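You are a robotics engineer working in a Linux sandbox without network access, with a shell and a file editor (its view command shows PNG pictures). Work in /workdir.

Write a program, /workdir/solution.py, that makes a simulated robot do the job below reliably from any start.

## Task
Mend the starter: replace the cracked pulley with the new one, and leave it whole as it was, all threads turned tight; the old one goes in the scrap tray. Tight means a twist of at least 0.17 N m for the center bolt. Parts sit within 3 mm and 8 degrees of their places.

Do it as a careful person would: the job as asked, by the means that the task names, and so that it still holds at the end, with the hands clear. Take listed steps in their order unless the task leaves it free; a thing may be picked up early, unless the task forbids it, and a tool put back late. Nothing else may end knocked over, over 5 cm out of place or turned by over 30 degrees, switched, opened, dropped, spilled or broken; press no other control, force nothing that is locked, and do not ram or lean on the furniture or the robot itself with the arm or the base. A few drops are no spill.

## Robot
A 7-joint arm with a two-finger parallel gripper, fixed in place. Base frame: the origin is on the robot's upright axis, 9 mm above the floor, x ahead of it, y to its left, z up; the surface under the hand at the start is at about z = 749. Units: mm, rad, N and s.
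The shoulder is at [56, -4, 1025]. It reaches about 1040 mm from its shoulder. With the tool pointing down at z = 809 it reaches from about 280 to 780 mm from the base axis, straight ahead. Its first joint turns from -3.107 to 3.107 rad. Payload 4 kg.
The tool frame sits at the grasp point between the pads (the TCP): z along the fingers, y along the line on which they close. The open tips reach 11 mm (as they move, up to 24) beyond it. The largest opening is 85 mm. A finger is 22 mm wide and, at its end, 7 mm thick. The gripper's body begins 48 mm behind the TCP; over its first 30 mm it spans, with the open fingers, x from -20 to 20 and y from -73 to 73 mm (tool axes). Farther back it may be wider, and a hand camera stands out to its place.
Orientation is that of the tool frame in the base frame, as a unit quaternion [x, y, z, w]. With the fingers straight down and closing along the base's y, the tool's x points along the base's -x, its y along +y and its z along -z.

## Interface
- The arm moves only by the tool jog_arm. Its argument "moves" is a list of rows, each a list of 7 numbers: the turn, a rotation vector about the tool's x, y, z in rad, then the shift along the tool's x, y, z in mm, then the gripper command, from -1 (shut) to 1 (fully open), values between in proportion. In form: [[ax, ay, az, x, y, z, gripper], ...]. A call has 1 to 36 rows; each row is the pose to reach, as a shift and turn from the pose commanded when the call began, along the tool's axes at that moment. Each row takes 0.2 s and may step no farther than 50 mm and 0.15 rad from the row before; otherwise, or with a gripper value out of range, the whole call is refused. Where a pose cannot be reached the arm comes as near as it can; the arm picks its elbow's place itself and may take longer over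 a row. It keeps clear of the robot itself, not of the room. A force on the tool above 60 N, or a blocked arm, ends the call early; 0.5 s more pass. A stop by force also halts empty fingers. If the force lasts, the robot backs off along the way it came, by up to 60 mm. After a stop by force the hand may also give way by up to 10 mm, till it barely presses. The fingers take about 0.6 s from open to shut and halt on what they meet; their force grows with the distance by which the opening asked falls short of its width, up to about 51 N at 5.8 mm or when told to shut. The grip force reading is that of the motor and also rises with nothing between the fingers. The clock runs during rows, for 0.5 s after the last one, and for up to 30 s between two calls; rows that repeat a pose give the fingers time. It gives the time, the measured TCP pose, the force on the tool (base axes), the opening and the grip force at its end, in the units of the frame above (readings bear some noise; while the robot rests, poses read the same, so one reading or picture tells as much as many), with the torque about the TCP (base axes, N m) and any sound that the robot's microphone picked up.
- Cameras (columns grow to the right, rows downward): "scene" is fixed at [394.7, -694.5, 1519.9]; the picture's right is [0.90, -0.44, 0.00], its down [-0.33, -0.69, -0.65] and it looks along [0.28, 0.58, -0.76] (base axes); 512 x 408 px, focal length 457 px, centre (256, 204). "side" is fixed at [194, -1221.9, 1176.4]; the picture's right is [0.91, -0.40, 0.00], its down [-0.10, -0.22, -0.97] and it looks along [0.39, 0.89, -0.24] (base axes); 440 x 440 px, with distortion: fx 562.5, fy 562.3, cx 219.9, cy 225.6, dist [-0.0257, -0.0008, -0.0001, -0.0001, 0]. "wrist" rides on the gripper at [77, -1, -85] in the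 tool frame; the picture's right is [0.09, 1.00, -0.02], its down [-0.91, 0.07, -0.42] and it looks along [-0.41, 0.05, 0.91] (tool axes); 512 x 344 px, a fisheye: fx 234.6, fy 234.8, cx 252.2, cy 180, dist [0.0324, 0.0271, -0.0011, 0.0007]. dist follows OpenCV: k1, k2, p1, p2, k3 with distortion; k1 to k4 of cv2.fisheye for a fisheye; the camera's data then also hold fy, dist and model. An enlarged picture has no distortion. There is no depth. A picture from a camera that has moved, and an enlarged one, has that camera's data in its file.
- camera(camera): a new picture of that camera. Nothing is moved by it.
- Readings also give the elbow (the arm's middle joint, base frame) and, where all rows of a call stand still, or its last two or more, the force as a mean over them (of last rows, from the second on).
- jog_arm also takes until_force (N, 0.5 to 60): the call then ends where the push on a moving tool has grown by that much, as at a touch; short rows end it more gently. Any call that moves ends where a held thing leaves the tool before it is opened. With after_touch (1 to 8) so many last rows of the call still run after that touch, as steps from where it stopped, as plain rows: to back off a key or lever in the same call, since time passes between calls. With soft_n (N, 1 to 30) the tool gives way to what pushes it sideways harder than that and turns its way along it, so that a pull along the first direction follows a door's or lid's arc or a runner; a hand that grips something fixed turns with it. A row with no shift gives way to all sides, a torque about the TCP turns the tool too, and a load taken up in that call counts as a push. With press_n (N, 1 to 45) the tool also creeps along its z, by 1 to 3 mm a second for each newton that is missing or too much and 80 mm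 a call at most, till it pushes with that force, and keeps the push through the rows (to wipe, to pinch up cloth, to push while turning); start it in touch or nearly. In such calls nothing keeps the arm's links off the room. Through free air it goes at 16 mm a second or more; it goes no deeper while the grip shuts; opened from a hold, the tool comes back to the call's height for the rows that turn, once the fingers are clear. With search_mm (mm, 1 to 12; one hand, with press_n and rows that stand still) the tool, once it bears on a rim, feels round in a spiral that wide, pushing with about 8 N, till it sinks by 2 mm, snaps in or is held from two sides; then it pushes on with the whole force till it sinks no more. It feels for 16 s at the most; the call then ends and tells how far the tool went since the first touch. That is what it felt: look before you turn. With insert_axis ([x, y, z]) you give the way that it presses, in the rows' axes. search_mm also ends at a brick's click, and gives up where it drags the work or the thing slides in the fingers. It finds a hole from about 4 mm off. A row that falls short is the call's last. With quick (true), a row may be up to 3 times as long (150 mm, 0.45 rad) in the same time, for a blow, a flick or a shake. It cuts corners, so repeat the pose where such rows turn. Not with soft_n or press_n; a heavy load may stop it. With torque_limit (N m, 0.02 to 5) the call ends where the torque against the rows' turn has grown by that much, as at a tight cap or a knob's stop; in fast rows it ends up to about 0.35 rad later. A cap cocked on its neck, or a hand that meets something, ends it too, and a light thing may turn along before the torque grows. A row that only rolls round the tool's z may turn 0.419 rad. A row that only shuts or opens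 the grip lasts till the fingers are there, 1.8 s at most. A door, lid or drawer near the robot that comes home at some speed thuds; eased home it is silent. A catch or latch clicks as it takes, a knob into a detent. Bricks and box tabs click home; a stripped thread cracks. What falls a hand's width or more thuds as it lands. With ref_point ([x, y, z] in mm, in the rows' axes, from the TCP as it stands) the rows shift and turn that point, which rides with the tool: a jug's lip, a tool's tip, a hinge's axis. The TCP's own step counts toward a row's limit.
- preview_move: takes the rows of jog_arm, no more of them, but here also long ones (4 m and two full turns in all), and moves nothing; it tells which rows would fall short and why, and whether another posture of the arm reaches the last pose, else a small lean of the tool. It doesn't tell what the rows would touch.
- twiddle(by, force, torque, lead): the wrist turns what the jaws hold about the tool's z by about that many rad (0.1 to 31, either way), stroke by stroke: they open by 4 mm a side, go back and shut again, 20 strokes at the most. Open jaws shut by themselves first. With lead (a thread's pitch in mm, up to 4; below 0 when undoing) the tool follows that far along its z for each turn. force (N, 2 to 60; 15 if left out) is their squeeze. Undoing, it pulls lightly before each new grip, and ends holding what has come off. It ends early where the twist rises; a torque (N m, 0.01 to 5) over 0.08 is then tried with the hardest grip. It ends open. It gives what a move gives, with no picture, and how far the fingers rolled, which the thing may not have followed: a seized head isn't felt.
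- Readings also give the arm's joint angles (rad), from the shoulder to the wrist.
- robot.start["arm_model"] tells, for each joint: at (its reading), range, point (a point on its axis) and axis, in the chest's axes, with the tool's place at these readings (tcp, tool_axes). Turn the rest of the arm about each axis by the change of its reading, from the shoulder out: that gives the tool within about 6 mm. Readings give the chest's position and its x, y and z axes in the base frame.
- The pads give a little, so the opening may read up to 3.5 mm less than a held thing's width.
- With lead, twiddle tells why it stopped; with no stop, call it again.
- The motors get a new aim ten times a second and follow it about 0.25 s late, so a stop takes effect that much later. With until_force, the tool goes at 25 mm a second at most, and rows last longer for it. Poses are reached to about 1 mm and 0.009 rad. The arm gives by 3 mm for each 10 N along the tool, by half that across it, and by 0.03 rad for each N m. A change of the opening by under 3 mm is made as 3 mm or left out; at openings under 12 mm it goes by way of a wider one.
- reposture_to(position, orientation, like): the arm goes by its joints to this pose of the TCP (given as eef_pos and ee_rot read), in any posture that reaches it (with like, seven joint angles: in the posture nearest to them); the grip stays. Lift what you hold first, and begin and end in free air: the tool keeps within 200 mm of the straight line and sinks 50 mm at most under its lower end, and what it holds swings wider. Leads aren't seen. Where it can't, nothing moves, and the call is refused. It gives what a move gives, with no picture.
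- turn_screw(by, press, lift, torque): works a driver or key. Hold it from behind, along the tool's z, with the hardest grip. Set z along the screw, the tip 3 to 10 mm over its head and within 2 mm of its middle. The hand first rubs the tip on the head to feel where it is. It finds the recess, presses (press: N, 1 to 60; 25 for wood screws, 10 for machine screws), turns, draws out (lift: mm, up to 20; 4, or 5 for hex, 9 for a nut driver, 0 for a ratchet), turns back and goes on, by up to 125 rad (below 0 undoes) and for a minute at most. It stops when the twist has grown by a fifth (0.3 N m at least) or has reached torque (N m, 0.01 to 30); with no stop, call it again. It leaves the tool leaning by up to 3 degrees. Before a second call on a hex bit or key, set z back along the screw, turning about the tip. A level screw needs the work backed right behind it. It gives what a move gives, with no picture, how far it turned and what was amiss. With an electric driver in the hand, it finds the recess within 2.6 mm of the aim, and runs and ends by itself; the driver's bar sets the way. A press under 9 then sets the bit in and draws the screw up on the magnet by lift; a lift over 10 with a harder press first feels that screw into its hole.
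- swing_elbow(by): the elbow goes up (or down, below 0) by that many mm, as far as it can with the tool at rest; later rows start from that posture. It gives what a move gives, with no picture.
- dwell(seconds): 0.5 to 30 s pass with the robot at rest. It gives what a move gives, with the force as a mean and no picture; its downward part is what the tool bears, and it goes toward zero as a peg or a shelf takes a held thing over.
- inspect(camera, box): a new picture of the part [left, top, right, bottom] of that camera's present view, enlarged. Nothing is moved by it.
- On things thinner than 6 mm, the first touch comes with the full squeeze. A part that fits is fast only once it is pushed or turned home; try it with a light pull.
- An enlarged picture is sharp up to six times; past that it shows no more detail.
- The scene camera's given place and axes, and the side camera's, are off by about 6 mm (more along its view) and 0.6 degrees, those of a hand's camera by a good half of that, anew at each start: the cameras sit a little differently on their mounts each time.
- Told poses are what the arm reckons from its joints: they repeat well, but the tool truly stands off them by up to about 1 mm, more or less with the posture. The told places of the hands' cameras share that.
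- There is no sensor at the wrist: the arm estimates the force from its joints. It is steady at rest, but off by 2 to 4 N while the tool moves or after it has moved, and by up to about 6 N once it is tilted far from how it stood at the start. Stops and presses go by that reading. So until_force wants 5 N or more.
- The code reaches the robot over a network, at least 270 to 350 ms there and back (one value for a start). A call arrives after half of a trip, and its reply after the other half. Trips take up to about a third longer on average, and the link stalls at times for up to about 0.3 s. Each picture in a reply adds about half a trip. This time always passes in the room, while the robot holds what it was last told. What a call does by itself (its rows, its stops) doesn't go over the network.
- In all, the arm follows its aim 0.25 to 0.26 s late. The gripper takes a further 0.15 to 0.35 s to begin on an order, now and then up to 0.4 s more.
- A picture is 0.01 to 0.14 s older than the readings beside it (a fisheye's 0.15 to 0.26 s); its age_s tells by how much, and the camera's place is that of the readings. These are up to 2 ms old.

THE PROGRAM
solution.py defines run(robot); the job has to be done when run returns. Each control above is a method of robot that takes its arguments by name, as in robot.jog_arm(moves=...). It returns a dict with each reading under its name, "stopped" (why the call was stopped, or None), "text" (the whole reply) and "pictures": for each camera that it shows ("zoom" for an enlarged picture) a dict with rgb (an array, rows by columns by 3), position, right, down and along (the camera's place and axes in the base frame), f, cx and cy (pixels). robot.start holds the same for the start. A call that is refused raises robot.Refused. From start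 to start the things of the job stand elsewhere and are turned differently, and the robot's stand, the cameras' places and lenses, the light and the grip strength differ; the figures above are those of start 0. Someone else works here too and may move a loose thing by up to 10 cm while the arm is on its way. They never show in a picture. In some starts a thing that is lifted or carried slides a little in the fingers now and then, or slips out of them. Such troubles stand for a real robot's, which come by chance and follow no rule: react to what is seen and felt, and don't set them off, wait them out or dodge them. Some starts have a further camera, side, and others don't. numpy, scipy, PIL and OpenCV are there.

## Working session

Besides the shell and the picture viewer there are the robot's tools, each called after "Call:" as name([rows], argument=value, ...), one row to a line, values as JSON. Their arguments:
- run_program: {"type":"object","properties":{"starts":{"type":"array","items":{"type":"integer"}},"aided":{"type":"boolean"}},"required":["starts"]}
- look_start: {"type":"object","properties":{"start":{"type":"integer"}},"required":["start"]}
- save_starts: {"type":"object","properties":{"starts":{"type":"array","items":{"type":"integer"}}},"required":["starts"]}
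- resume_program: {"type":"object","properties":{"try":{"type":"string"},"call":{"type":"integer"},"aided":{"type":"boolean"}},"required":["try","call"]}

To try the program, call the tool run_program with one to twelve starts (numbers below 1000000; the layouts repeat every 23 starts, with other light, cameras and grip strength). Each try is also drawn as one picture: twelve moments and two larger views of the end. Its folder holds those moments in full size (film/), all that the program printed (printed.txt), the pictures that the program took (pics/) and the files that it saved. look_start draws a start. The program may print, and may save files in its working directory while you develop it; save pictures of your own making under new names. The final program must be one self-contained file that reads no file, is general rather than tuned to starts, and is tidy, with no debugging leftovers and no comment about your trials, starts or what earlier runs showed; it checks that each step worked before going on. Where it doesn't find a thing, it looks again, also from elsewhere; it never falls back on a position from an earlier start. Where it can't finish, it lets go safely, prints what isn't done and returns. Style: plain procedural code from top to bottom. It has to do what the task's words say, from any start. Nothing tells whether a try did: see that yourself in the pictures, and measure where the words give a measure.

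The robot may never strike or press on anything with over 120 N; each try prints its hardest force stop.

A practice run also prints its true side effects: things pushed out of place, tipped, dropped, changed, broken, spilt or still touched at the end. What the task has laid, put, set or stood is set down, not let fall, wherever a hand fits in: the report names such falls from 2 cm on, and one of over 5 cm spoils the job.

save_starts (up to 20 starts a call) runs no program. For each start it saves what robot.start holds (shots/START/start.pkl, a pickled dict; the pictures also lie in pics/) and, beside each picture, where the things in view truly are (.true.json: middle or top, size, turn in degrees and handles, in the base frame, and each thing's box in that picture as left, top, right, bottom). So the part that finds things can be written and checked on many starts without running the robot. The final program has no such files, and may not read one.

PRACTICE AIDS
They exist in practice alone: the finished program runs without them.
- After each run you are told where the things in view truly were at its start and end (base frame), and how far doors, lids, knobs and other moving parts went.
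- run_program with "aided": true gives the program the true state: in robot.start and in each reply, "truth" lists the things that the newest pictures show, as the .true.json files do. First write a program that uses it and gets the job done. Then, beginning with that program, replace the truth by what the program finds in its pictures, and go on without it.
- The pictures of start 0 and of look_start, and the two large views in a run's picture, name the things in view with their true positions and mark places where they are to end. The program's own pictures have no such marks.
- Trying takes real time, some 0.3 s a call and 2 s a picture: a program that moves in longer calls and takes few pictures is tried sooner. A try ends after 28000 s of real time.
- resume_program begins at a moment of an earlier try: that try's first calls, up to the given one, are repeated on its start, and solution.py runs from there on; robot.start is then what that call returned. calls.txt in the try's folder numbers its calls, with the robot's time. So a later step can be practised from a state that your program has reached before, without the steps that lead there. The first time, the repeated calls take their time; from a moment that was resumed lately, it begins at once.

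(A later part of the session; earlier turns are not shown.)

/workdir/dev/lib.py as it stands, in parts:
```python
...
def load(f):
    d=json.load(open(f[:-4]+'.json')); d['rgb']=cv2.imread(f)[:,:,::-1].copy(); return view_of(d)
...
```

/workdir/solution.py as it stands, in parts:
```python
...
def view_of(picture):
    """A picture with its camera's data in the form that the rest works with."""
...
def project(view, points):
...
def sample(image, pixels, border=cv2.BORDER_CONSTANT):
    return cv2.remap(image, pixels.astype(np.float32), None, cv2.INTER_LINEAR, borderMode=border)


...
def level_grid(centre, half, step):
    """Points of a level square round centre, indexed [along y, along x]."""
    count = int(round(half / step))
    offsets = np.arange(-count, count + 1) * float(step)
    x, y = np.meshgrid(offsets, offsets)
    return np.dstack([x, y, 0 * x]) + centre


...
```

```bash
cd /workdir && sed -n 520,960p solution.py
```

```text
    sides = [rectangle(5.25 * h, 21.4 * s, z * s, shows) for z, shows in ((9, -1), (1, 1), (6, 0))]
    middle, near_point, point, by_eye = np.array([(0, y * s, 5.2 * h) for y in (4, 16, 23, -21)])
    across, low = [-np.pi / 2, np.pi / 2], [toward(np.pi / 2) * y * s + UP * 2.5 for y in (0, 14, -14, 22, -22)]
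    ends = grips([UP * 4], 43 * s, 8, [0, np.pi], (0, 8, -8), plain=False)
    flat = (grips([middle], 8.5 * s, 6, across) + grips([near_point, point], 8.5 * s, 5, across, plain=False)
            + grips([by_eye], 12.3 * s, 5, across, plain=False) + ends)
    on_side = grips(low[:1], 10.5 * h, 7, across) + grips(low, 10.5 * h, 5, across, plain=False) + ends
    return (shape([top, eye], [foot], patches, 2 * np.pi, grips=flat, length=43 * s),
            shape([top * mirror, eye], [foot * mirror], patches, 2 * np.pi, False, grips=flat),
            shape(sides[0][1::2] + sides[2][::2], sides[1][1::2], patches, np.pi, False, grips=on_side))


def spring_shapes(s, h):
    """The spring upright and on its side."""
    top, foot = ([arc(10.35 * s, z * h, shows=shows), arc(8.3 * s, z * h, shows=shows, hole=True)]
                 for z, shows in ((8.8, -1), (2.2, 1)))
    patches, low = arc(9.4 * s, 10 * h), [UP * 2.5]
    upright = grips(low, 21.5 * s, 12, ANY_YAW) + grips(low, 21.5 * s, 6, ANY_YAW, (0, 6, -6), plain=False)
    on_side = (grips(low, 21.5 * s, 18, [0, np.pi]) + grips(low, 21.5 * s, 8, [0, np.pi], (0, 9, -9), plain=False)
               + grips(low, 11 * h, 12, [-np.pi / 2, np.pi / 2], (0, 7, -7, 14, -14), plain=False))
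    return (shape(top, foot, patches, 0, blur=1.0, grips=upright, length=21.5 * s),
            shape(rectangle(5.5 * h, 10.75 * s, 18 * s), [], patches, np.pi, False, pitch=2.8 * h, grips=on_side))


def describe_parts():
    """The shapes of the parts, for a starter s times as wide and h times as high as the usual one."""
    s, h = S["size"], S["height"]
    hub = arc(17.6 * s, 14.3 * h)
    describe("retainer", "brass", shape(
        [arc(42.5 * s, 1.5 * h, shows=-1), arc(42.5 * s, 0.3 * h, shows=1)], [], arc(38 * s, 1.8 * h), 0,
        hub=hub, bumps=[hub], grips=grips([UP * (1.8 * h + 2)], 35.6 * s, 14, ANY_YAW)))
    face, hub = PULLEY_FACE * h, arc(14.3 * s, 29.6 * h)
    pins = [arc(2.6 * s, face + 10 * h, (35 * side, -12.65 * side)) for side in (s, -s)]
    pulley = shape([arc(58 * s, face)] + [arc(5.6 * s, face, (0, y * s), hole=True) for y in (-32, 32)],
                   [arc(8.1 * s, 29.6 * h, hole=True)], arc(51 * s, face), np.pi,
                   hub=hub, bumps=[hub, *pins], grips=grips([UP * (face + 3.5)], 29 * s, 11, ANY_YAW))
    describe("old pulley", "dull", pulley)
    describe("new pulley", "white", pulley)
    describe("spring", "dull", *spring_shapes(s, h))
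    describe("first pawl", "orange", *pawl_shapes(s, h))
    describe("second pawl", "orange", *pawl_shapes(s, h))
    wall, post = arc(74 * s, 12.5 * h), arc(7.6 * s, (POST_TOP - PULLEY_SEAT) * h)
    describe("housing", "dull", shape([arc(42 * s, 0)], [], arc(26 * s, 0), 0, bumps=[wall, post]))
    describe("tray", "red", shape(rectangle(77.2 * s, 77.2 * s, 21 * h), [], arc(72 * s, 15 * h), np.pi / 2))


def pawl_seat(pulley, yaw):
    """Place and axes of a pawl on that of the pulley's two pins where it has about this yaw."""
    axes = pulley["axes"] @ turn(UP * np.pi * round((yaw - heading(pulley["axes"])) / np.pi))
    return pulley["place"] + axes @ [35 * S["size"], 2.35 * S["size"], PULLEY_FACE * S["height"]], axes


def rim_rise(part):
    """How far the rim of a leaning part stands above its middle, and hangs below it."""
    return part["radius"] * np.hypot(*part["axes"][:2, 2])


def above_bench(height):
    """The z of a level of the starter, given as on the usual one."""
    return S["starter"][2] + height * S["height"]


# ---------------------------------------------------------------- moving the hand

def note(reply):
    """Keeps a reply's readings. Until something better is known, the hand's aim is where it stands."""
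    S["reply"] = reply
    S["tool"] = np.array(reply["eef_pos"], float), Rotation.from_quat(reply["ee_rot"]).as_matrix()
    S["place"], S["axes"] = S["tool"]
    S["roll offset"] = wrap(reply["joint angles"][6] - heading(S["axes"]) + bearing(S["place"]))


def follow(poses, **options):
    """Leads the tool through these poses, one to a row. Tells whether it got to the last."""
    for first in range(0, len(poses), 20):
        rows = [[*turn_of(S["axes"].T @ axes), *(place - S["place"]) @ S["axes"], S["opening"] / 42.5 - 1]
                for place, axes in poses[first:first + 20]]
        note(S["robot"].jog_arm(moves=np.array(rows).tolist(), **options))
        place, axes = poses[first + len(rows) - 1]
        if S["reply"]["stopped"] or np.linalg.norm(S["place"] - place) > 4 or "press_n" in options:
            return False
        S["place"] = place + 0.25 * (S["place"] - place)
        S["axes"] = axes @ turn(0.25 * turn_of(axes.T @ S["axes"]))
    return True


def slide(shift, step, **options):
    """Shifts the tool in a straight line, by step in each row. Tells whether it went all the way."""
    count = int(np.ceil(np.linalg.norm(shift) / step + 1e-6))
    return follow([(S["place"] + shift * (k + 1) / count, S["axes"]) for k in range(count)], **options)


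def set_fingers(opening):
    S["opening"] = float(np.clip(opening, 0, 85))
    follow([(S["place"], S["axes"])])


def press_down(force, rows, **options):
    follow([(S["place"], S["axes"])] * rows, press_n=force, insert_axis=(-UP @ S["axes"]).tolist(), **options)


def overreach(place, axes):
    """By how much the wrist would be too far from the shoulder, or too near."""
    distance = np.linalg.norm(place - HAND * axes[:, 2] - SHOULDER)
    return max(distance - LONGEST_ARM, SHORTEST_ARM - distance, 0.0)


def roll_of(place, axes):
    """About the angle of the arm's last joint in this pose."""
    return wrap(heading(axes) - bearing(place) + S["roll offset"])


def clearance(place, axes):
    """The least room between anything tall and the fingers, the camera or the wrist in this pose."""
    return min(room_at([place, place + axes @ [60, 0, -100], place - 200 * axes[:, 2]]) - [75, 68, 50])


def awkwardness(place, axes):
    """Next to nothing for a pose within reach that has room round it."""
    roll = abs(roll_of(place, axes))
    return (5 * overreach(place, axes) + (max(45 - clearance(place, axes), 0) / 12) ** 2
            + 0.1 * roll ** 2 + 2000 * max(roll - 2.75, 0) ** 2)


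def way_to(place, axes, count, floor=None, bulge=0.0, twist=0.0):
    """Poses from the hand's aim to this one, bowed sideways by bulge and no lower than floor(place)."""
    first_yaw = bearing(S["place"]) + roll_of(S["place"], S["axes"]) - S["roll offset"]
    last_yaw = bearing(place) + roll_of(place, axes) - S["roll offset"]
    upright = turn(-UP * first_yaw) @ S["axes"]
    leaning = turn_of(upright.T @ turn(-UP * last_yaw) @ axes)
    line = place - S["place"]
    sideways = np.cross(UP, line) / max(np.hypot(*line[:2]), 1)
    poses = []
    for share in np.arange(1, count + 1) / count:
        share -= 0.5 * np.sin(2 * np.pi * share) / (2 * np.pi)
        point = S["place"] + line * share + sideways * bulge * np.sin(np.pi * share)
        yaw = first_yaw + (last_yaw - first_yaw) * share + twist * np.sin(np.pi * share)
        poses.append((at(point, max(point[2], floor(point))) if floor else point,
                      turn(UP * yaw) @ upright @ turn(leaning * share)))
    return poses


def move(place, axes, pace=40, **way):
    """Takes the tool to a pose in rows no longer than pace. Tells whether it got there."""
    for count in (2, 3, 4, 6, 8, 11, 15, 19, 25, 32, 39, 49, 59, 79, 119):
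        poses = way_to(place, axes, count, **way)
        pairs = zip([(S["place"], S["axes"])] + poses, poses)
        if all(np.linalg.norm(b[0] - a[0]) < pace and np.linalg.norm(turn_of(a[1].T @ b[1])) < 0.135
               for a, b in pairs):
            break
    return follow(poses + poses[-1:])


def detour(place, axes):
    """The bulge and twist of the way to this pose that keeps best clear of tall things."""
    def cost(way):
        poses = way_to(place, axes, 12, **way)
        return np.mean([awkwardness(*pose) for pose in poses]) + abs(way["bulge"]) / 80 + abs(way["twist"])

    straight = {"bulge": 0, "twist": 0}
    if cost(straight) < 1:
        return straight
    return min(({"bulge": bulge, "twist": twist} for bulge in range(-240, 241, 30)
                for twist in (0, -0.7, 0.7, -1.4, 1.4)), key=cost)


def travel(place, axes):
    """Takes the hand to a pose, over the top of the starter and round tall things. Tells whether it got there."""
    def floor(point):
        return above_bench(BOLT_TOP) + 48 + S["load"] / 2 - 45 * ramp(span(point, S["starter"]), 110, 200)

    if span(place, S["place"]) > 15 or abs(wrap(heading(axes) - heading(S["axes"]))) > 0.1:
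        if S["place"][2] < floor(S["place"]) - 3:
            move(at(S["place"], floor(S["place"])), S["axes"])
        over = at(place, max(place[2], floor(place)))
        if not move(over, axes, floor=floor, **detour(over, axes)) and span(over, S["place"]) > 15:
            return False
    return (np.linalg.norm(place - S["place"]) < 0.5 and np.allclose(axes, S["axes"], atol=0.005)
            or move(place, axes, pace=20))


def easiest(point, offset, yaws):
    """The best pose that has point at offset in the tool's frame, with the hand at one of yaws."""
    options = []
    for lean in LEANS:
        for yaw in yaws:
            axes = downward(yaw, lean)
            place = point - downward(yaw) @ offset
            change = abs(roll_of(place, axes) - roll_of(S["place"], S["axes"]))
            options.append((awkwardness(place, axes) + 10 * abs(lean) + 0.5 * change, place, axes))
    return min(options, key=lambda option: option[0])[1:]


def feel_height(point, margin, yaws):
    """The z at which the shut fingers meet what lies within margin of point's height."""
    S["opening"] = 0.0
    axes = easiest(point, [0, 0, tip_length(0) + margin], yaws)[1]
    if not travel(point + UP * margin - axes[:, 2] * tip_length(0), axes):
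        raise RuntimeError("the arm was held up on its way")
    if slide(-UP * (2 * margin + 6), 2, until_force=5):
        raise RuntimeError("nothing was felt where a surface should be")
    for _ in range(4):
        before = S["tool"][0][2]
        press_down(7, 5)
        if before - S["tool"][0][2] < 0.8:
            break
    place, axes = S["tool"]
    slide(UP * 10, 5)
    return place[2] + axes[2, 2] * tip_length(0) - abs(axes[2, 0]) * 8


# ---------------------------------------------------------------- looking

def hand_view(picture):
    view = dict(view_of(picture), hand=(*S["tool"], S["reply"]["opening"]), load=S["load"])
    return corrected(view, S["camera error"])


def closeup(centre, radius):
    """An enlarged picture by the hand camera of a level circle."""
    place, axes = S["tool"]
    lens = dict(S["lens"], eye=place + axes @ S["lens"]["eye"], axes=axes @ S["lens"]["axes"])
    pixels = project(lens, [centre + radius * toward(angle) for angle in ANY_YAW])
    size = np.array(lens["rgb"].shape[1::-1])
    low = np.clip(pixels.min(0), 0, size - 40)
    high = np.clip(pixels.max(0), low + 40, size)
    reply = S["robot"].inspect(camera="wrist", box=[int(value) for value in (*low, *high)])
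    return hand_view(reply["pictures"]["zoom"])


def see(part, centre, half, depth=0):
    """Looks for the part round centre from where the hand is, and notes its pose if it shows.

    It may lie up to depth higher or lower. Only a part that is astray may lean or lie on another face.
    """
    view = closeup(centre + UP * part["face"][0, 2], part["radius"] + half + 3)
    found = [(*sighting, form) for form in (part["shapes"] if part["astray"] else [{}])
             for sighting in sightings(view, {**part, **form}, centre, half, depth)]
    part["sightings"] = [dict(form, place=place, axes=axes, view=view)
                         for _, place, axes, form in sorted(found, key=lambda sighting: -sighting[0])]
    if found:
        part.update(part["sightings"][0])
    return bool(found)


def look_at(part, centre, half, depth=0, turned=0.0):
    """Takes the hand camera over centre and looks for the part there."""
    height = max(part["face"][0, 2] + rim_rise(part) + 60, 1.3 * (part["radius"] + half) - 20)
    if span(centre, S["starter"]) < 180:
        height = max(height, above_bench(BOLT_TOP) + 35 + S["load"] / 2 - centre[2])
    if not S["load"]:
        S["opening"] = 85.0 if part["radius"] + half > 40 else max(S["opening"], 40.0)
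    yaws = heading(S["axes"]) + (turned * np.array([0.6, 1, -0.6, -1]) if turned else ANY_YAW)
    pose = easiest(centre, [55, 0, height], yaws)
    if clearance(*pose) < 15:
        poses = [easiest(centre, [55, aside, height], ANY_YAW) for aside in (0, 25, -25)]
        pose = max(poses, key=lambda pose: min(clearance(*pose), 15))
    if clearance(*pose) < 0 and part["astray"]:
        return False
    travel(*pose)
    return see(part, centre, half, depth)


def measure_astray(part):
    """Takes the full pose of a part that may lie on anything from two views. Tells whether they agree."""
    if not look_at(part, part["place"], 20, 22, turned=0.6):
        return False
    if part["pitch"]:
        return True
    slide(45 * toward(heading(S["axes"])), 15)
    views = [part["view"], closeup(part["place"] + UP * part["face"][0, 2], part["radius"] + 20)]
    ray = (views[0]["eye"] - part["place"]) / (views[0]["eye"] - part["place"])[2]
    fits = [fit_pose(views, part, part["place"] + ray * rise, part["axes"], [3, 3, 5, 0.1, 0.1, 0.1])
            for rise in (0, -4, 4, -8, 8)]
    place, axes, support = max(fits, key=lambda fit: fit[2])
    if support > 0.45:
        level = axes[2, 2] > np.cos(1.5 / part["radius"] if part["upright"] else 0.25)
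        part["axes"] = turn(UP * heading(axes)) if level else axes
        part["astray"] = not level or place[2] > above_bench(1.5 if part["upright"] else 4)
        part["place"] = at(place, max(place[2], above_bench(0)) if part["astray"] else above_bench(0))
    return support > 0.45


def search(part, centre, half):
    """Looks for a part that is astray round centre, and takes a closer look at whatever resembles it."""
    if not look_at(part, at(centre, above_bench(35)), half, 42, turned=1.0):
        return False
    sightings_left = part["sightings"]
    while sightings_left:
        first = sightings_left[0]
        part.update(first)
        if measure_astray(part):
            return True
        sightings_left = [other for other in sightings_left if span(other["place"], first["place"]) > 20]
    return False


def find(part):
    """Measures the part where it was last known to be, and searches the bench if it has gone from there."""
    last = part["place"]
    if not part["astray"] and (look_at(part, last, 10) or look_at(part, last, 10, turned=1.2)):
        return
    part["astray"] = True
    around = [SHOULDER + reach * toward(bearing(S["starter"]) + 160 * k / reach)
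              for reach in (400, 560, 720) for k in range(-3, 4)]
    around = [place for place in around if room_at(place) > 100] + [S["starter"], last, last]
    for centre, half in [(last, 50)] + [(place, 115) for place in sorted(around, key=lambda place: span(place, last))]:
        if search(part, centre, half):
            return
    raise RuntimeError(f"the {part['name']} is nowhere to be seen")


def see_in_hand(part):
    """Measures how the part sits in the fingers, in which it may have slid."""
    tool, frame = S["tool"]
    place, axes = tool + frame @ part["held"][0], frame @ part["held"][1]
    views = [dict(closeup(place + UP * part["face"][0, 2], part["radius"] + 10), load=0)]
    spin = 0.02 if part["period"] == np.pi else 0.002
    best = still = fit_pose(views, part, place, axes, [0.8, 0.5, part["radius"] / 100, 0.003, 0.005, spin], frame)
    for shift in (0, -3, 3, -6, 6):
        slid = fit_pose(views, part, place + frame[:, 0] * shift, axes, [3, 0.5, 2.5, 0.005, 0.06, 3 * spin], frame)
        if slid[2] > max(best[2], still[2] + 0.25):
            best = slid
    if best[2] > 0.45 and np.linalg.norm(best[0] - place) > 1.2 * part.get("blur", 0):
        part["held"] = (best[0] - tool) @ frame, frame.T @ best[1]


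# ---------------------------------------------------------------- getting to know the bench

def survey_pose(direction):
    return at(SHOULDER + 540 * toward(direction), 1200), downward(direction, 0.55)


def survey_from(direction):
    move(*survey_pose(direction))
    S["survey"].append(add_colours(hand_view(S["robot"].camera(camera="wrist")["pictures"]["wrist"])))


def likely_places(colour, radius, height, margin):
    """Where the survey shows a patch of this colour and radius with bare bench round it."""
    grid, score = level_grid(S["starter"], 700, 5), 0
    rings = [(colour, 0.45 * radius, height), (colour, radius, height), ("covered", radius, height),
             ("bare", margin, 0)]
    for view in S["survey"]:
        bare = bare_bench(view)
        score = score + ring_score([dict(view, bare=bare, covered=1 - bare)], rings, grid, [S["size"]])
    return [place for merit, place in best_places(ndimage.gaussian_filter(score, 1.5), grid, 5) if merit > 0.02]


def spot_loose_thing(part, *patch):
    """Finds a thing on the bench by its colour, and makes sure of it by its outline."""
    for aside in (0, 0.3, -0.3):
        for place in likely_places(part["colour"], *patch):
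            survey_from(bearing(place) + aside)
            if see(part, place, 30, 60):
                eye = S["survey"][-1]["eye"]
                growth = (eye[2] - place[2]) / (eye[2] - part["place"][2])
                part["place"], S["size"] = eye + (part["place"] - eye) * growth, S["size"] * growth
                describe_parts()
                return True
    return False


def raise_elbow(direction):
    """Brings the arm up high and into its plain posture, from which it reaches the whole bench."""
    move(at(S["place"], max(S["place"][2], 1190)), S["axes"])
    for first_joint in (direction + 0.55, direction, direction - 0.55):
        place, axes = survey_pose(first_joint)
        try:
            return note(S["robot"].reposture_to(position=place.tolist(), like=[first_joint, 0.2, 0, 1.3, 0, 1.1, 0],
                                                orientation=Rotation.from_matrix(axes).as_quat().tolist()))
        except S["robot"].Refused:
            continue


def survey():
    """Looks over the bench from high up for the starter, the new pulley, the tray and what is in the way."""
    S["survey"] = [add_colours(view_of(S["reply"]["pictures"]["scene"]))]
    direction = bearing(spot_starter(S["survey"])[1])
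    raise_elbow(direction)
    for asides in ((0.55, 0, -0.55), (-1.0, -0.25, 0.25, 1.0)):
        for aside in asides:
            survey_from(direction + aside)
        score, S["starter"], S["size"] = spot_starter(S["survey"])
        describe_parts()
        if score > 0.08 and spot_loose_thing(S["tray"], 64, 8, 125) and spot_loose_thing(S["new pulley"], 46, 15, 88):
            map_bench()
            return
    raise RuntimeError("the starter, the new pulley and the tray were not all found")


def calibrate():
    """Sees the retainer from four sides, which tells its place, its size and how the hand camera truly sits."""
    retainer, direction = S["retainer"], bearing(S["starter"])
    centre = at(S["starter"], above_bench(RETAINER_SEAT))
    move(*survey_pose(direction))
    move(at(SHOULDER + min(span(centre, SHOULDER), 590) * toward(direction), 1130), downward(direction, 0.1))
    spread = np.array([20, 20, 20, 0.1, 3, 3, 3, 0.005, 0.005, 0.005])
    for aside in (0, 0.3, -0.3):
        looks = []
        for roll, offset in ((0, [30, 0, 150]), (1.7, [0, 30, 75]), (0, [45, 0, 75]), (-1.7, [0, -30, 75])):
            travel(*easiest(centre, offset, direction + aside + roll * np.array([0.85, 1, 1.15])))
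            if see(retainer, centre, *((15, 12) if looks else (25, 35))):
                centre = retainer["place"]
                looks.append((retainer["place"], S["tool"][0] + S["tool"][1] @ S["lens"]["eye"], S["tool"][1]))

        def misfit(scaled):
            shift, growth, camera_shift, camera_turn = np.split(scaled * spread, [3, 4, 7])
            return np.concatenate([(eye + axes @ camera_shift + turn(axes @ camera_turn) @ (place - eye) * (1 + growth)
                                    - centre - shift) / 0.15 for place, eye, axes in looks] + [scaled])

        result = least_squares(misfit, np.zeros(10))
        if len(looks) == 4 and result.cost < 60:
            values = result.x * spread
            retainer["place"], S["camera error"] = centre + values[:3], values[4:]
            S["starter"], S["size"] = retainer["place"] - UP * RETAINER_SEAT, S["size"] * (1 + values[3])
            return
    raise RuntimeError("the starter could not be measured")


def free_spot(radius):
    """The handiest bare piece of the bench for a part of this radius."""
    grid, room = S["grid"], S["to anything"]
    for place, taken in S["spots taken"] + [(S[name]["place"], S[name]["radius"]) for name in PARTS
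                                            if "place" in S[name]]:
        room = np.minimum(room, np.linalg.norm(grid[..., :2] - place[:2], axis=2) - taken)
    reach = np.linalg.norm(grid[..., :2] - SHOULDER[:2], axis=2)
    passage = np.min([room_at(grid + share * (S["starter"] - grid)) for share in (0, 0.2, 0.4, 0.6)], axis=0)
    cost = (np.linalg.norm(grid - S["starter"], axis=2) + 5 * np.maximum(radius + 50 - room, 0)
            + 4 * np.maximum(160 - passage.reshape(reach.shape), 0) + 3 * np.maximum(abs(reach - 520) - 110, 0))
    cost[(room < radius + 15) | (S["to tall"] < 85) | (abs(reach - 490) > 190)] = np.inf
    if np.isinf(cost.min()):
        raise RuntimeError("there is no room on the bench to lay a part down")
    return grid[np.unravel_index(np.argmin(cost), cost.shape)].copy()


def feel_levels():
    """Touches the retainer and the bench, which settles all heights and that of the hand camera."""
    retainer, direction = S["retainer"], bearing(S["starter"])
    brim = feel_height(retainer["place"] - (18 * S["size"] + 16) * toward(direction), 20, [direction])
    bench = feel_height(at(free_spot(20), brim - 56), 20, direction + ANY_YAW)
```

```bash
cd /workdir && sed -n 960,1363p solution.py
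```

```text
    bench = feel_height(at(free_spot(20), brim - 56), 20, direction + ANY_YAW)
    S["height"], S["starter"] = (brim - bench) / (RETAINER_SEAT + 1.8), at(S["starter"], bench)
    if not 0.75 < S["height"] < 1.25:
        raise RuntimeError("the heights that were felt make no sense")
    S["camera error"][2] += retainer["place"][2] - above_bench(RETAINER_SEAT)
    retainer["place"][2] = above_bench(RETAINER_SEAT)
    S["new pulley"]["place"][2] = S["tray"]["place"][2] = bench
    S["survey"] = [corrected(view, S["camera error"]) if "hand" in view else view for view in S["survey"]]
    describe_parts()
    map_bench()


# ---------------------------------------------------------------- moving a part
# A goal has a place, a yaw (None where any will do), the depth to which the part slides on there,
# and the tray if it lies in that.

def carrying_height(part, point):
    """The z for a carried part's underside: low over the bench, and just clear of the starter."""
    closed = part is not S["retainer"] and span(S["retainer"]["place"], S["starter"]) < 10
    levels = [BOLT_TOP if closed else POST_TOP, RETAINER_SEAT, 33]
    return above_bench(np.interp(span(point, S["starter"]) - part["radius"], [25, 60, 85], levels)) + 9


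def goal_yaws(part, goal):
    """The yaws with which the part may be left at the goal."""
    if goal["yaw"] is None:
        return ANY_YAW
    return goal["yaw"] + np.arange(0, 2 * np.pi - 0.1, part["period"] or 2 * np.pi)


def grip_pose(grip, place, axes, lean):
    """The tool's pose that has this grip on a part with this pose."""
    tool_axes = axes @ downward(grip["grip_yaw"], lean)
    tips = place + axes @ (grip["grip"] + UP * 7 * abs(lean))
    return tips - tool_axes[:, 2] * tip_length(grip["width"]), tool_axes


def finger_room(part, grip):
    """The least room between the open fingers and the things round the part."""
    others = [S[name] for name in (*PARTS, "housing") if name != part["name"] and "place" in S[name]]
    points = np.vstack([other["bumps"] @ other["axes"].T + other["place"] for other in others])
    place, axes = grip_pose(grip, part["place"], part["axes"], 0)
    x, y, z = ((points - place) @ axes).T
    above, aside = tip_length(grip["width"]) - z, abs(y) - grip["width"] / 2
    return np.max([abs(x) - 11 - 0.1 * above, -above, -aside, aside - grip["play"] / 2 - 7 - 0.2 * above], axis=0).min()


def choose_grip(part, goal, failed_grips):
    """The grip and the hand's lean with which to take the part, and the part's yaw at the goal."""
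    def drawback(grip):
        alike = [np.cos(grip["grip_yaw"] - failed["grip_yaw"]) ** 8 for failed in failed_grips
                 if span(grip["grip"], failed["grip"]) < 4]
        return 6 * max(2 - finger_room(part, grip), 0) ** 2 + 9 * sum(alike) + (0 if grip["plain"] else 14)

    def cost(grip, place, axes, lean):
        return awkwardness(*grip_pose(grip, at(place, carrying_height(part, place)), axes, lean))

    ranked = sorted(((drawback(grip), grip) for grip in part["grips"]), key=lambda entry: entry[0])
    least, best = np.inf, None
    for lean in LEANS:
        for taking, grip in ranked:
            if taking + 30 * abs(lean) > least:
                break
            taking += 30 * abs(lean) + cost(grip, part["place"], part["axes"], lean)
            first = wrap(heading(part["axes"]) + grip["grip_yaw"] - bearing(part["place"]))
            for yaw in goal_yaws(part, goal):
                roll = wrap(yaw + grip["grip_yaw"] - bearing(goal["place"])) - first
                total = taking + cost(grip, goal["place"], turn(UP * yaw), lean) + 0.3 * abs(roll)
                if total < least:
                    least, best = total, (grip, lean, yaw)
    return best


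def holding(part):
    return abs(S["reply"]["opening"] - part["width"]) < 2.5


def note_place(part):
    tool, frame = S["tool"]
    part.update(place=tool + frame @ part["held"][0], axes=frame @ part["held"][1])


def let_go(part):
    set_fingers(max(part["width"], S["reply"]["opening"]) + part["play"])
    S["load"] = 0
    slide(UP * 24, 6)


def take(part, lean, pull):
    """Grips the part where it was just seen. Tells whether it has the right width and comes with a light pull."""
    place, axes = grip_pose(part, part["place"], part["axes"], lean)
    S["opening"] = part["width"] + part["play"]
    before = place + part["axes"][:, 2] * 32
    if travel(before + UP * rim_rise(part), axes) and travel(before, axes):
        if not slide(place - S["place"], 4, until_force=8):
            slide(UP * 1.5, 1)
    if np.linalg.norm(S["place"] - place) > 6:
        slide(UP * 24, 6)
        return False
    offset = (part["place"] - S["tool"][0]) @ axes
    part["held"] = offset * [1, 0, 1], axes.T @ part["axes"]
    set_fingers(0)
    if holding(part) and slide(UP * 8, 2, until_force=pull):
        S["load"], S["last taken"] = part["radius"], part
        return True
    if holding(part):
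        slide(place - S["place"], 2)
    let_go(part)
    return False


def tool_pose_for(part, place, yaw):
    """The tool's pose that has the held part level at this place and yaw."""
    axes = turn(UP * yaw) @ part["held"][1].T
    return place - axes @ part["held"][0], axes


def carry(part, place, yaw):
    """Lifts the held part straight off its seat and takes it over place. Tells whether it came along."""
    note_place(part)
    below = S["place"][2] - part["place"][2]
    rise = carrying_height(part, part["place"]) - part["place"][2] + rim_rise(part)
    came = slide(UP * max(rise, 2), 4, until_force=20) and holding(part)
    if came:
        over, axes = tool_pose_for(part, at(place, carrying_height(part, place)), yaw)
        came = move(over, axes, 22, floor=lambda point: carrying_height(part, point) + below, **detour(over, axes))
    note_place(part)
    return came and holding(part)


def lower(part, goal, yaw):
    """Lowers the held part onto its goal, feeling for the way in. Tells whether it went all the way down."""
    place, axes = tool_pose_for(part, goal["place"], yaw)
    move(at(place, min(S["place"][2], place[2] + (goal["depth"] or 30) + 7)), axes, pace=10)
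    slide(at(place, place[2] - 8) - S["place"], 1.5, until_force=6)
    for search in (0, 2, 3.5) if goal["depth"] else (0,):
        if S["tool"][0][2] < place[2] + 1.2 or not holding(part):
            break
        press_down(10, 10, search_mm=search) if search else press_down(7, 8)
    note_place(part)
    down = holding(part) and S["tool"][0][2] < place[2] + (2 if goal["depth"] else 7)
    if down:
        part.update(place=at(part["place"], goal["place"][2]), astray=False)
    return down


def deliver(part, goal, yaw):
    """Brings the held part to its goal. Tells whether it rests there."""
    for _ in range(4):
        if not carry(part, goal["place"], yaw):
            return False
        tray = goal["tray"]
        if tray and not (see(tray, tray["place"], 10) and span(tray["place"], goal["place"]) < 5):
            find(tray)
            goal["place"] = at(tray["place"], goal["place"][2])
            continue
        if part["upright"]:
            see_in_hand(part)
        if lower(part, goal, yaw):
            return True
        if not (tray or goal["depth"]):
            S["spots taken"].append((goal["place"], part["radius"]))
            goal["place"] = free_spot(part["radius"])
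    return False


def lay_aside(part):
    """Sets a part that is still held down on the bench, or failing that on whatever is under it."""
    try:
        rests = deliver(part, {"place": free_spot(part["radius"]), "depth": 0, "tray": None}, heading(part["axes"]))
    except RuntimeError:
        rests = False
    if not rests and holding(part):
        slide(at(S["place"], above_bench(15)) - S["place"], 3, until_force=6)
        note_place(part)


def is_at(part, goal):
    turned = 0 if goal["yaw"] is None else wrap(heading(part["axes"]) - goal["yaw"], part["period"] or 2 * np.pi)
    most_off, most_turned = (2.6, 0.1) if goal["depth"] else (15, 0.25)
    return (span(part["place"], goal["place"]) < most_off and abs(turned) < most_turned
            and abs(part["place"][2] - goal["place"][2]) < 3 and part["axes"][2, 2] > np.cos(0.1))


def roll_over(part, yaw, width, last_lean):
    """Takes a fallen part with the hand leaning far back and sets it down with the hand leaning forward.

    Tells whether it stayed in the fingers.
    """
    grip_yaw = np.pi / 2 * round((yaw - heading(part["axes"])) / (np.pi / 2))
    held = dict(part, grip=toward(grip_yaw) * 7.5 + UP * 2.5, grip_yaw=grip_yaw, width=width, play=14)
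    rolled = take(held, LEAN_BACK, pull=12)
    if rolled:
        axes = downward(yaw, last_lean)
        slide(UP * 10, 4)
        move(part["place"] + UP * 26 - axes[:, 2] * tip_length(width), axes, pace=4)
        slide(-UP * 23, 1, until_force=5)
        rolled = holding(held)
        let_go(held)
    part["astray"] = True
    move(S["place"] + UP * 30, downward(yaw))
    return rolled


def turn_upright(part):
    """Takes a part that has fallen over to where the hand has room to lean, and rolls it till it is upright.

    A pawl whose bevel faces up cannot be held by its ends, so it is first turned end over end.
    """
    def cost(yaw):
        over_starter = max(160 - span(spot - 130 * toward(yaw), S["starter"]),
                           160 - span(spot + 105 * toward(yaw), S["starter"]), 0)
        under_forearm = np.clip(130 - room_at(spot - 380 * toward(yaw))[0], 0, 130) / 10
        return over_starter + under_forearm + sum(awkwardness(spot, downward(yaw, lean))
                                                  for lean in (LEAN_BACK, LEAN_FAR_FORWARD))

    spot = free_spot(80)
    yaw = min(ANY_YAW, key=cost)
    for _ in range(8):
        transfer(part, spot, yaw + np.pi, to_roll=True)
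        if part["upright"]:
            return
        if not roll_over(part, yaw, part["length"], LEAN_FORWARD):
            transfer(part, spot, yaw + np.pi / 2, to_roll=True)
            if not part["upright"]:
                roll_over(part, yaw, part["grips"][0]["width"], LEAN_FAR_FORWARD)
    raise RuntimeError(f"the {part['name']} has fallen over and could not be set upright")


def transfer(part, place, yaw=None, depth=0.0, tray=None, to_roll=False):
    """Takes the part to a place, again if need be, until it is seen to lie there.

    One that is only taken there to be rolled is left as soon as it is upright.
    """
    goal, failed_grips = {"place": place, "yaw": yaw, "depth": depth, "tray": tray}, []
    for _ in range(12):
        find(part)
        if not (part["upright"] or to_roll):
            turn_upright(part)
        if is_at(part, goal) or (part["upright"] and to_roll):
            return
        grip, lean, last_yaw = choose_grip(part, goal, failed_grips)
        part.update(grip, astray=True)
        if not take(part, lean, pull=12 + 2 * len(failed_grips)):
            failed_grips.append(grip)
            if part is S["retainer"] and span(part["place"], S["starter"]) < 3:
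                loosen_bolt()  # its thread may have caught again
            continue
        failed_grips = []
        arrived = (grip["plain"] or not depth) and deliver(part, goal, last_yaw)
        if holding(part) and not arrived:
            lay_aside(part)
        let_go(part)
    raise RuntimeError(f"the {part['name']} could not be put in its place")


# ---------------------------------------------------------------- the center bolt

def feel_bolt():
    """The z of the bolt's top."""
    top = feel_height(at(S["starter"], above_bench(BOLT_TOP) + 4), 12, bearing(S["starter"]) + ANY_YAW)
    if top < above_bench(RETAINER_TOP) + 4:
        raise RuntimeError("the center bolt is not in its hole")
    return top


def turn_bolt(top, by, **limit):
    """Turns the bolt by its head and leaves it. Gives the reason why the turning ended early, if it did."""
    set_fingers(16 * S["size"] + 13)
    tips = at(S["starter"], top - 6 * S["size"])
    slide(tips - S["axes"][:, 2] * tip_length(16) - S["place"], 4, until_force=8)
    note(S["robot"].twiddle(by=by, force=35, lead=float(np.sign(by)) * THREAD_PITCH, **limit))
    reason = S["reply"]["stopped"] or ""
    if "still held" in reason:
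        S["opening"] = 0.0
        slide(-UP * 3, 1, until_force=5)
    set_fingers(16 * S["size"] + 13)
    slide(UP * 24, 6)
    return reason


def loosen_bolt():
    """Undoes the bolt and leaves it standing in the retainer's hole."""
    for _ in range(10):
        top = feel_bolt()
        S.setdefault("tight bolt top", top)
        if "come off" in turn_bolt(top, -31):
            return
    raise RuntimeError("the center bolt did not come loose")


def tighten_bolt():
    """Runs the bolt down until the wrist feels it tight and its top is felt to be as low as it was."""
    top, twist = feel_bolt(), FULL_TWIST
    for _ in range(12):
        tight = "torque asked" in turn_bolt(top, 31, torque=twist)
        top = feel_bolt()
        down = top < S["tight bolt top"] + 1
        if tight and down:
            print(f"The center bolt is down and has taken a twist of {twist:.2f} N m.")
            return
        if down:
            twist = max(twist - 0.03, LEAST_TWIST)  # the pads may slip short of the full twist
        elif tight:
            turn_bolt(top, -4)  # it binds too early, so it is backed off
            top = feel_bolt()
    raise RuntimeError("the center bolt did not come tight")


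# ---------------------------------------------------------------- the job

def on_post(height):
    return at(S["starter"], above_bench(height))


def park(part):
    """Takes a part off the starter and lays it on the bench, noting how it was turned."""
    find(part)
    part["first yaw"] = heading(part["axes"])
    transfer(part, free_spot(max(part["radius"], 25)))


def mount(part, seat, yaw):
    transfer(part, on_post(seat), yaw, depth=(POST_TOP - seat) * S["height"] + 2)


def measure_bench():
    survey()
    calibrate()
    feel_levels()


def take_apart():
    old, pawls = S["old pulley"], (S["first pawl"], S["second pawl"])
    park(S["retainer"])
    S["spring"]["place"] = on_post(SPRING_SEAT)
    old["place"] = S["housing"]["place"] = on_post(PULLEY_SEAT)
    find(old)
    for side, pawl in enumerate(pawls):
        pawl["place"], pawl["axes"] = pawl_seat(old, heading(old["axes"]) + side * np.pi)
    for part in (S["spring"], *pawls, old):
        park(part)


def fit_new_pulley():
    housing = S["housing"]
    find(housing)
    S["starter"][:2] = (S["starter"] + housing["place"])[:2] / 2
    mount(S["new pulley"], PULLEY_SEAT, S["old pulley"]["first yaw"])


def put_together():
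    for pawl in (S["first pawl"], S["second pawl"]):
        place, axes = pawl_seat(S["new pulley"], pawl["first yaw"])
        transfer(pawl, place, heading(axes), depth=10 * S["height"])
    mount(S["spring"], SPRING_SEAT, S["spring"]["first yaw"])
    mount(S["retainer"], RETAINER_SEAT, S["retainer"]["first yaw"])


def scrap_old_pulley():
    old, tray = S["old pulley"], S["tray"]
    for _ in range(4):
        find(tray)
        if span(old["place"], tray["place"]) < 18:
            return
        transfer(old, at(tray["place"], above_bench(4)), tray=tray)
    raise RuntimeError("the old pulley does not lie in the tray")


def withdraw():
    """Sets down whatever is still held and lifts the hand clear of the work."""
    if S["load"]:
        lay_aside(S["last taken"])
        let_go(S["last taken"])
    if "grid" in S:
        travel(*easiest(at(S["place"], max(S["place"][2], above_bench(220))), np.zeros(3), [heading(S["axes"])]))


def run(robot):
    S.clear()
    S.update({"robot": robot, "opening": 85.0, "load": 0, "height": 1.0, "camera error": np.zeros(6),
              "spots taken": []})
    note(robot.start)
    lens = view_of(robot.start["pictures"]["wrist"])
    S["lens"] = dict(lens, eye=(lens["eye"] - S["place"]) @ S["axes"], axes=S["axes"].T @ lens["axes"])
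    steps = [(measure_bench, "finding the parts"),
             (loosen_bolt, "undoing the center bolt"),
             (take_apart, "taking off the retainer, the spring, the pawls and the cracked pulley"),
             (fit_new_pulley, "fitting the new pulley"),
             (put_together, "putting the pawls, the spring and the retainer back"),
             (tighten_bolt, "tightening the center bolt"),
             (scrap_old_pulley, "laying the cracked pulley in the scrap tray")]
    for number, (step, _) in enumerate(steps):
        try:
            step()
        except Exception as trouble:
            print(f"Stopped, because {trouble}. Not done:", "; ".join(name for _, name in steps[number:]))
            break
    else:
        print("The starter is mended and the cracked pulley lies in the scrap tray.")
    try:
        withdraw()
    except Exception as trouble:
        print(f"The hand could not be drawn back, because {trouble}.")
```

View /workdir/runs/029_start1029/film.png

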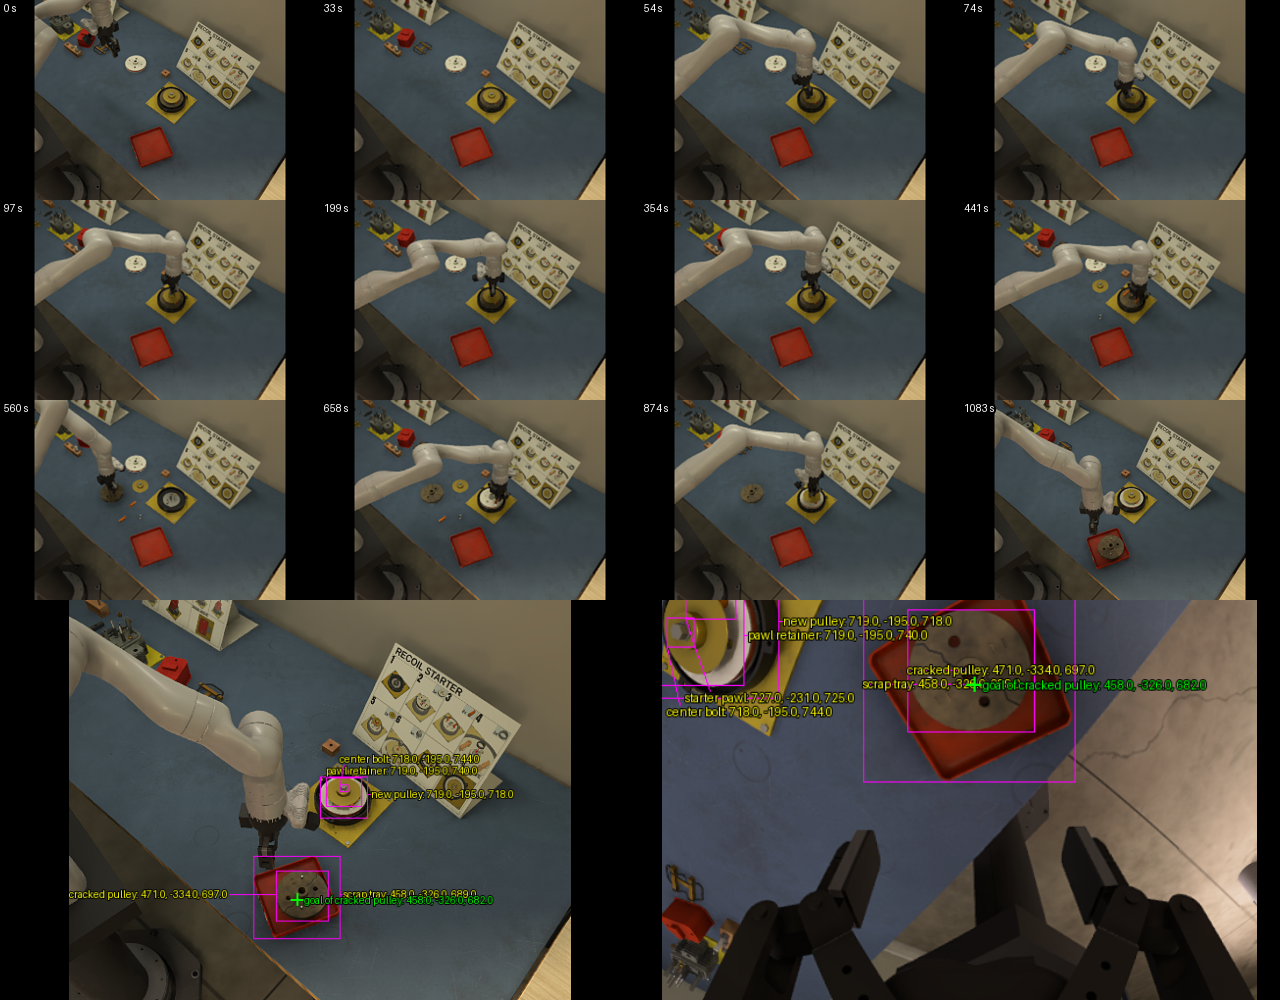

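```bash
cd /workdir && tail -40 runs/029_start1029/calls.txt | cut -c1-200; cat runs/029_start1029/printed.txt; python3 - <<'E'
from PIL import Image
ims=[Image.open(f'runs/029_start1029/pics/{n}_zoom.png').convert('RGB') for n in (391,394,404,405,415,417)]
W=Image.new('RGB',(1500,800))
for i,im in enumerate(ims):
    im.thumbnail((500,400)); W.paste(im,((i%3)*500,(i//3)*400))
W.save('dev/tray1029.png')
E
```

```text
338 974.4 s jog_arm
339 975.8 s jog_arm
340 977.4 s jog_arm
341 1015.9 s twiddle
342 1017.1 s jog_arm
343 1018.9 s jog_arm
344 1020.3 s jog_arm
345 1023.2 s jog_arm
346 1025.0 s jog_arm
347 1026.4 s jog_arm
348 1027.8 s jog_arm
349 1031.0 s jog_arm
350 1032.3 s jog_arm
351 1032.6 s inspect
352 1036.9 s jog_arm
353 1038.3 s jog_arm
354 1038.6 s inspect
355 1040.8 s jog_arm
356 1042.1 s jog_arm
357 1043.5 s jog_arm
358 1045.9 s jog_arm
359 1047.3 s jog_arm
360 1049.1 s jog_arm
361 1051.7 s jog_arm
362 1056.5 s jog_arm
363 1059.9 s jog_arm
364 1060.2 s inspect
365 1060.6 s inspect
366 1062.3 s jog_arm
367 1067.1 s jog_arm
368 1069.7 s jog_arm
369 1071.1 s jog_arm
370 1072.9 s jog_arm
371 1074.8 s jog_arm
372 1076.2 s jog_arm
373 1077.6 s jog_arm
374 1077.9 s inspect
375 1080.0 s jog_arm
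376 1080.2 s inspect
377 1083.0 s jog_arm
The center bolt is down and has taken a twist of 0.27 N m.
The starter is mended and the cracked pulley lies in the scrap tray.
```

View /workdir/dev/tray1029.png

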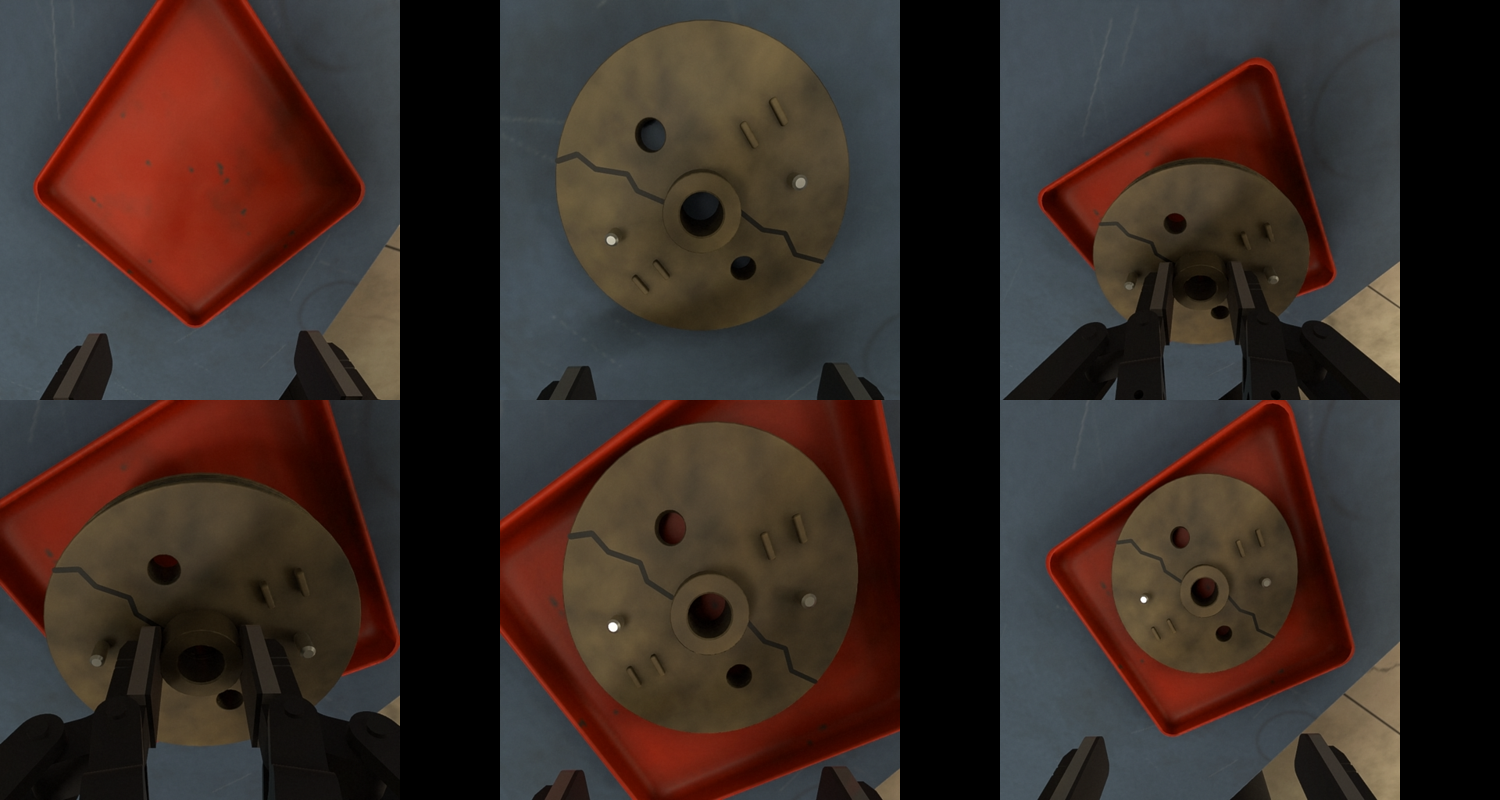

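```bash
cd /workdir && cat runs/029_start1029/pics/404_zoom.json; python3 - <<'E'
import json, numpy as np, cv2
from PIL import Image
import solution as s
outs=[]
for n in (391,404,417):
    j=json.load(open(f'runs/029_start1029/pics/{n}_zoom.json'))
    j['rgb']=np.array(Image.open(f'runs/029_start1029/pics/{n}_zoom.png').convert('RGB'))
    v=s.view_of(j)
    g=s.level_grid(np.array([465,-330,699.]),125,0.5)
    im=s.sample(v['rgb'],s.project(v,g)).copy()
    for k in range(0,501,50):
        im[k,:]=im[k,:]//2+100; im[:,k]=im[:,k]//2+100
    outs.append(im)
Image.fromarray(np.hstack(outs)).save('dev/tray1029b.png')
E
```

```text
{"position": [531.3, -387.8, 846.6], "right": [-0.7258, -0.6875, -0.0241], "down": [-0.6116, 0.6288, 0.4803], "along": [-0.3151, 0.3632, -0.8768], "f": 311.9, "cx": 240.0, "cy": 310.0, "age_s": 0.18}
```

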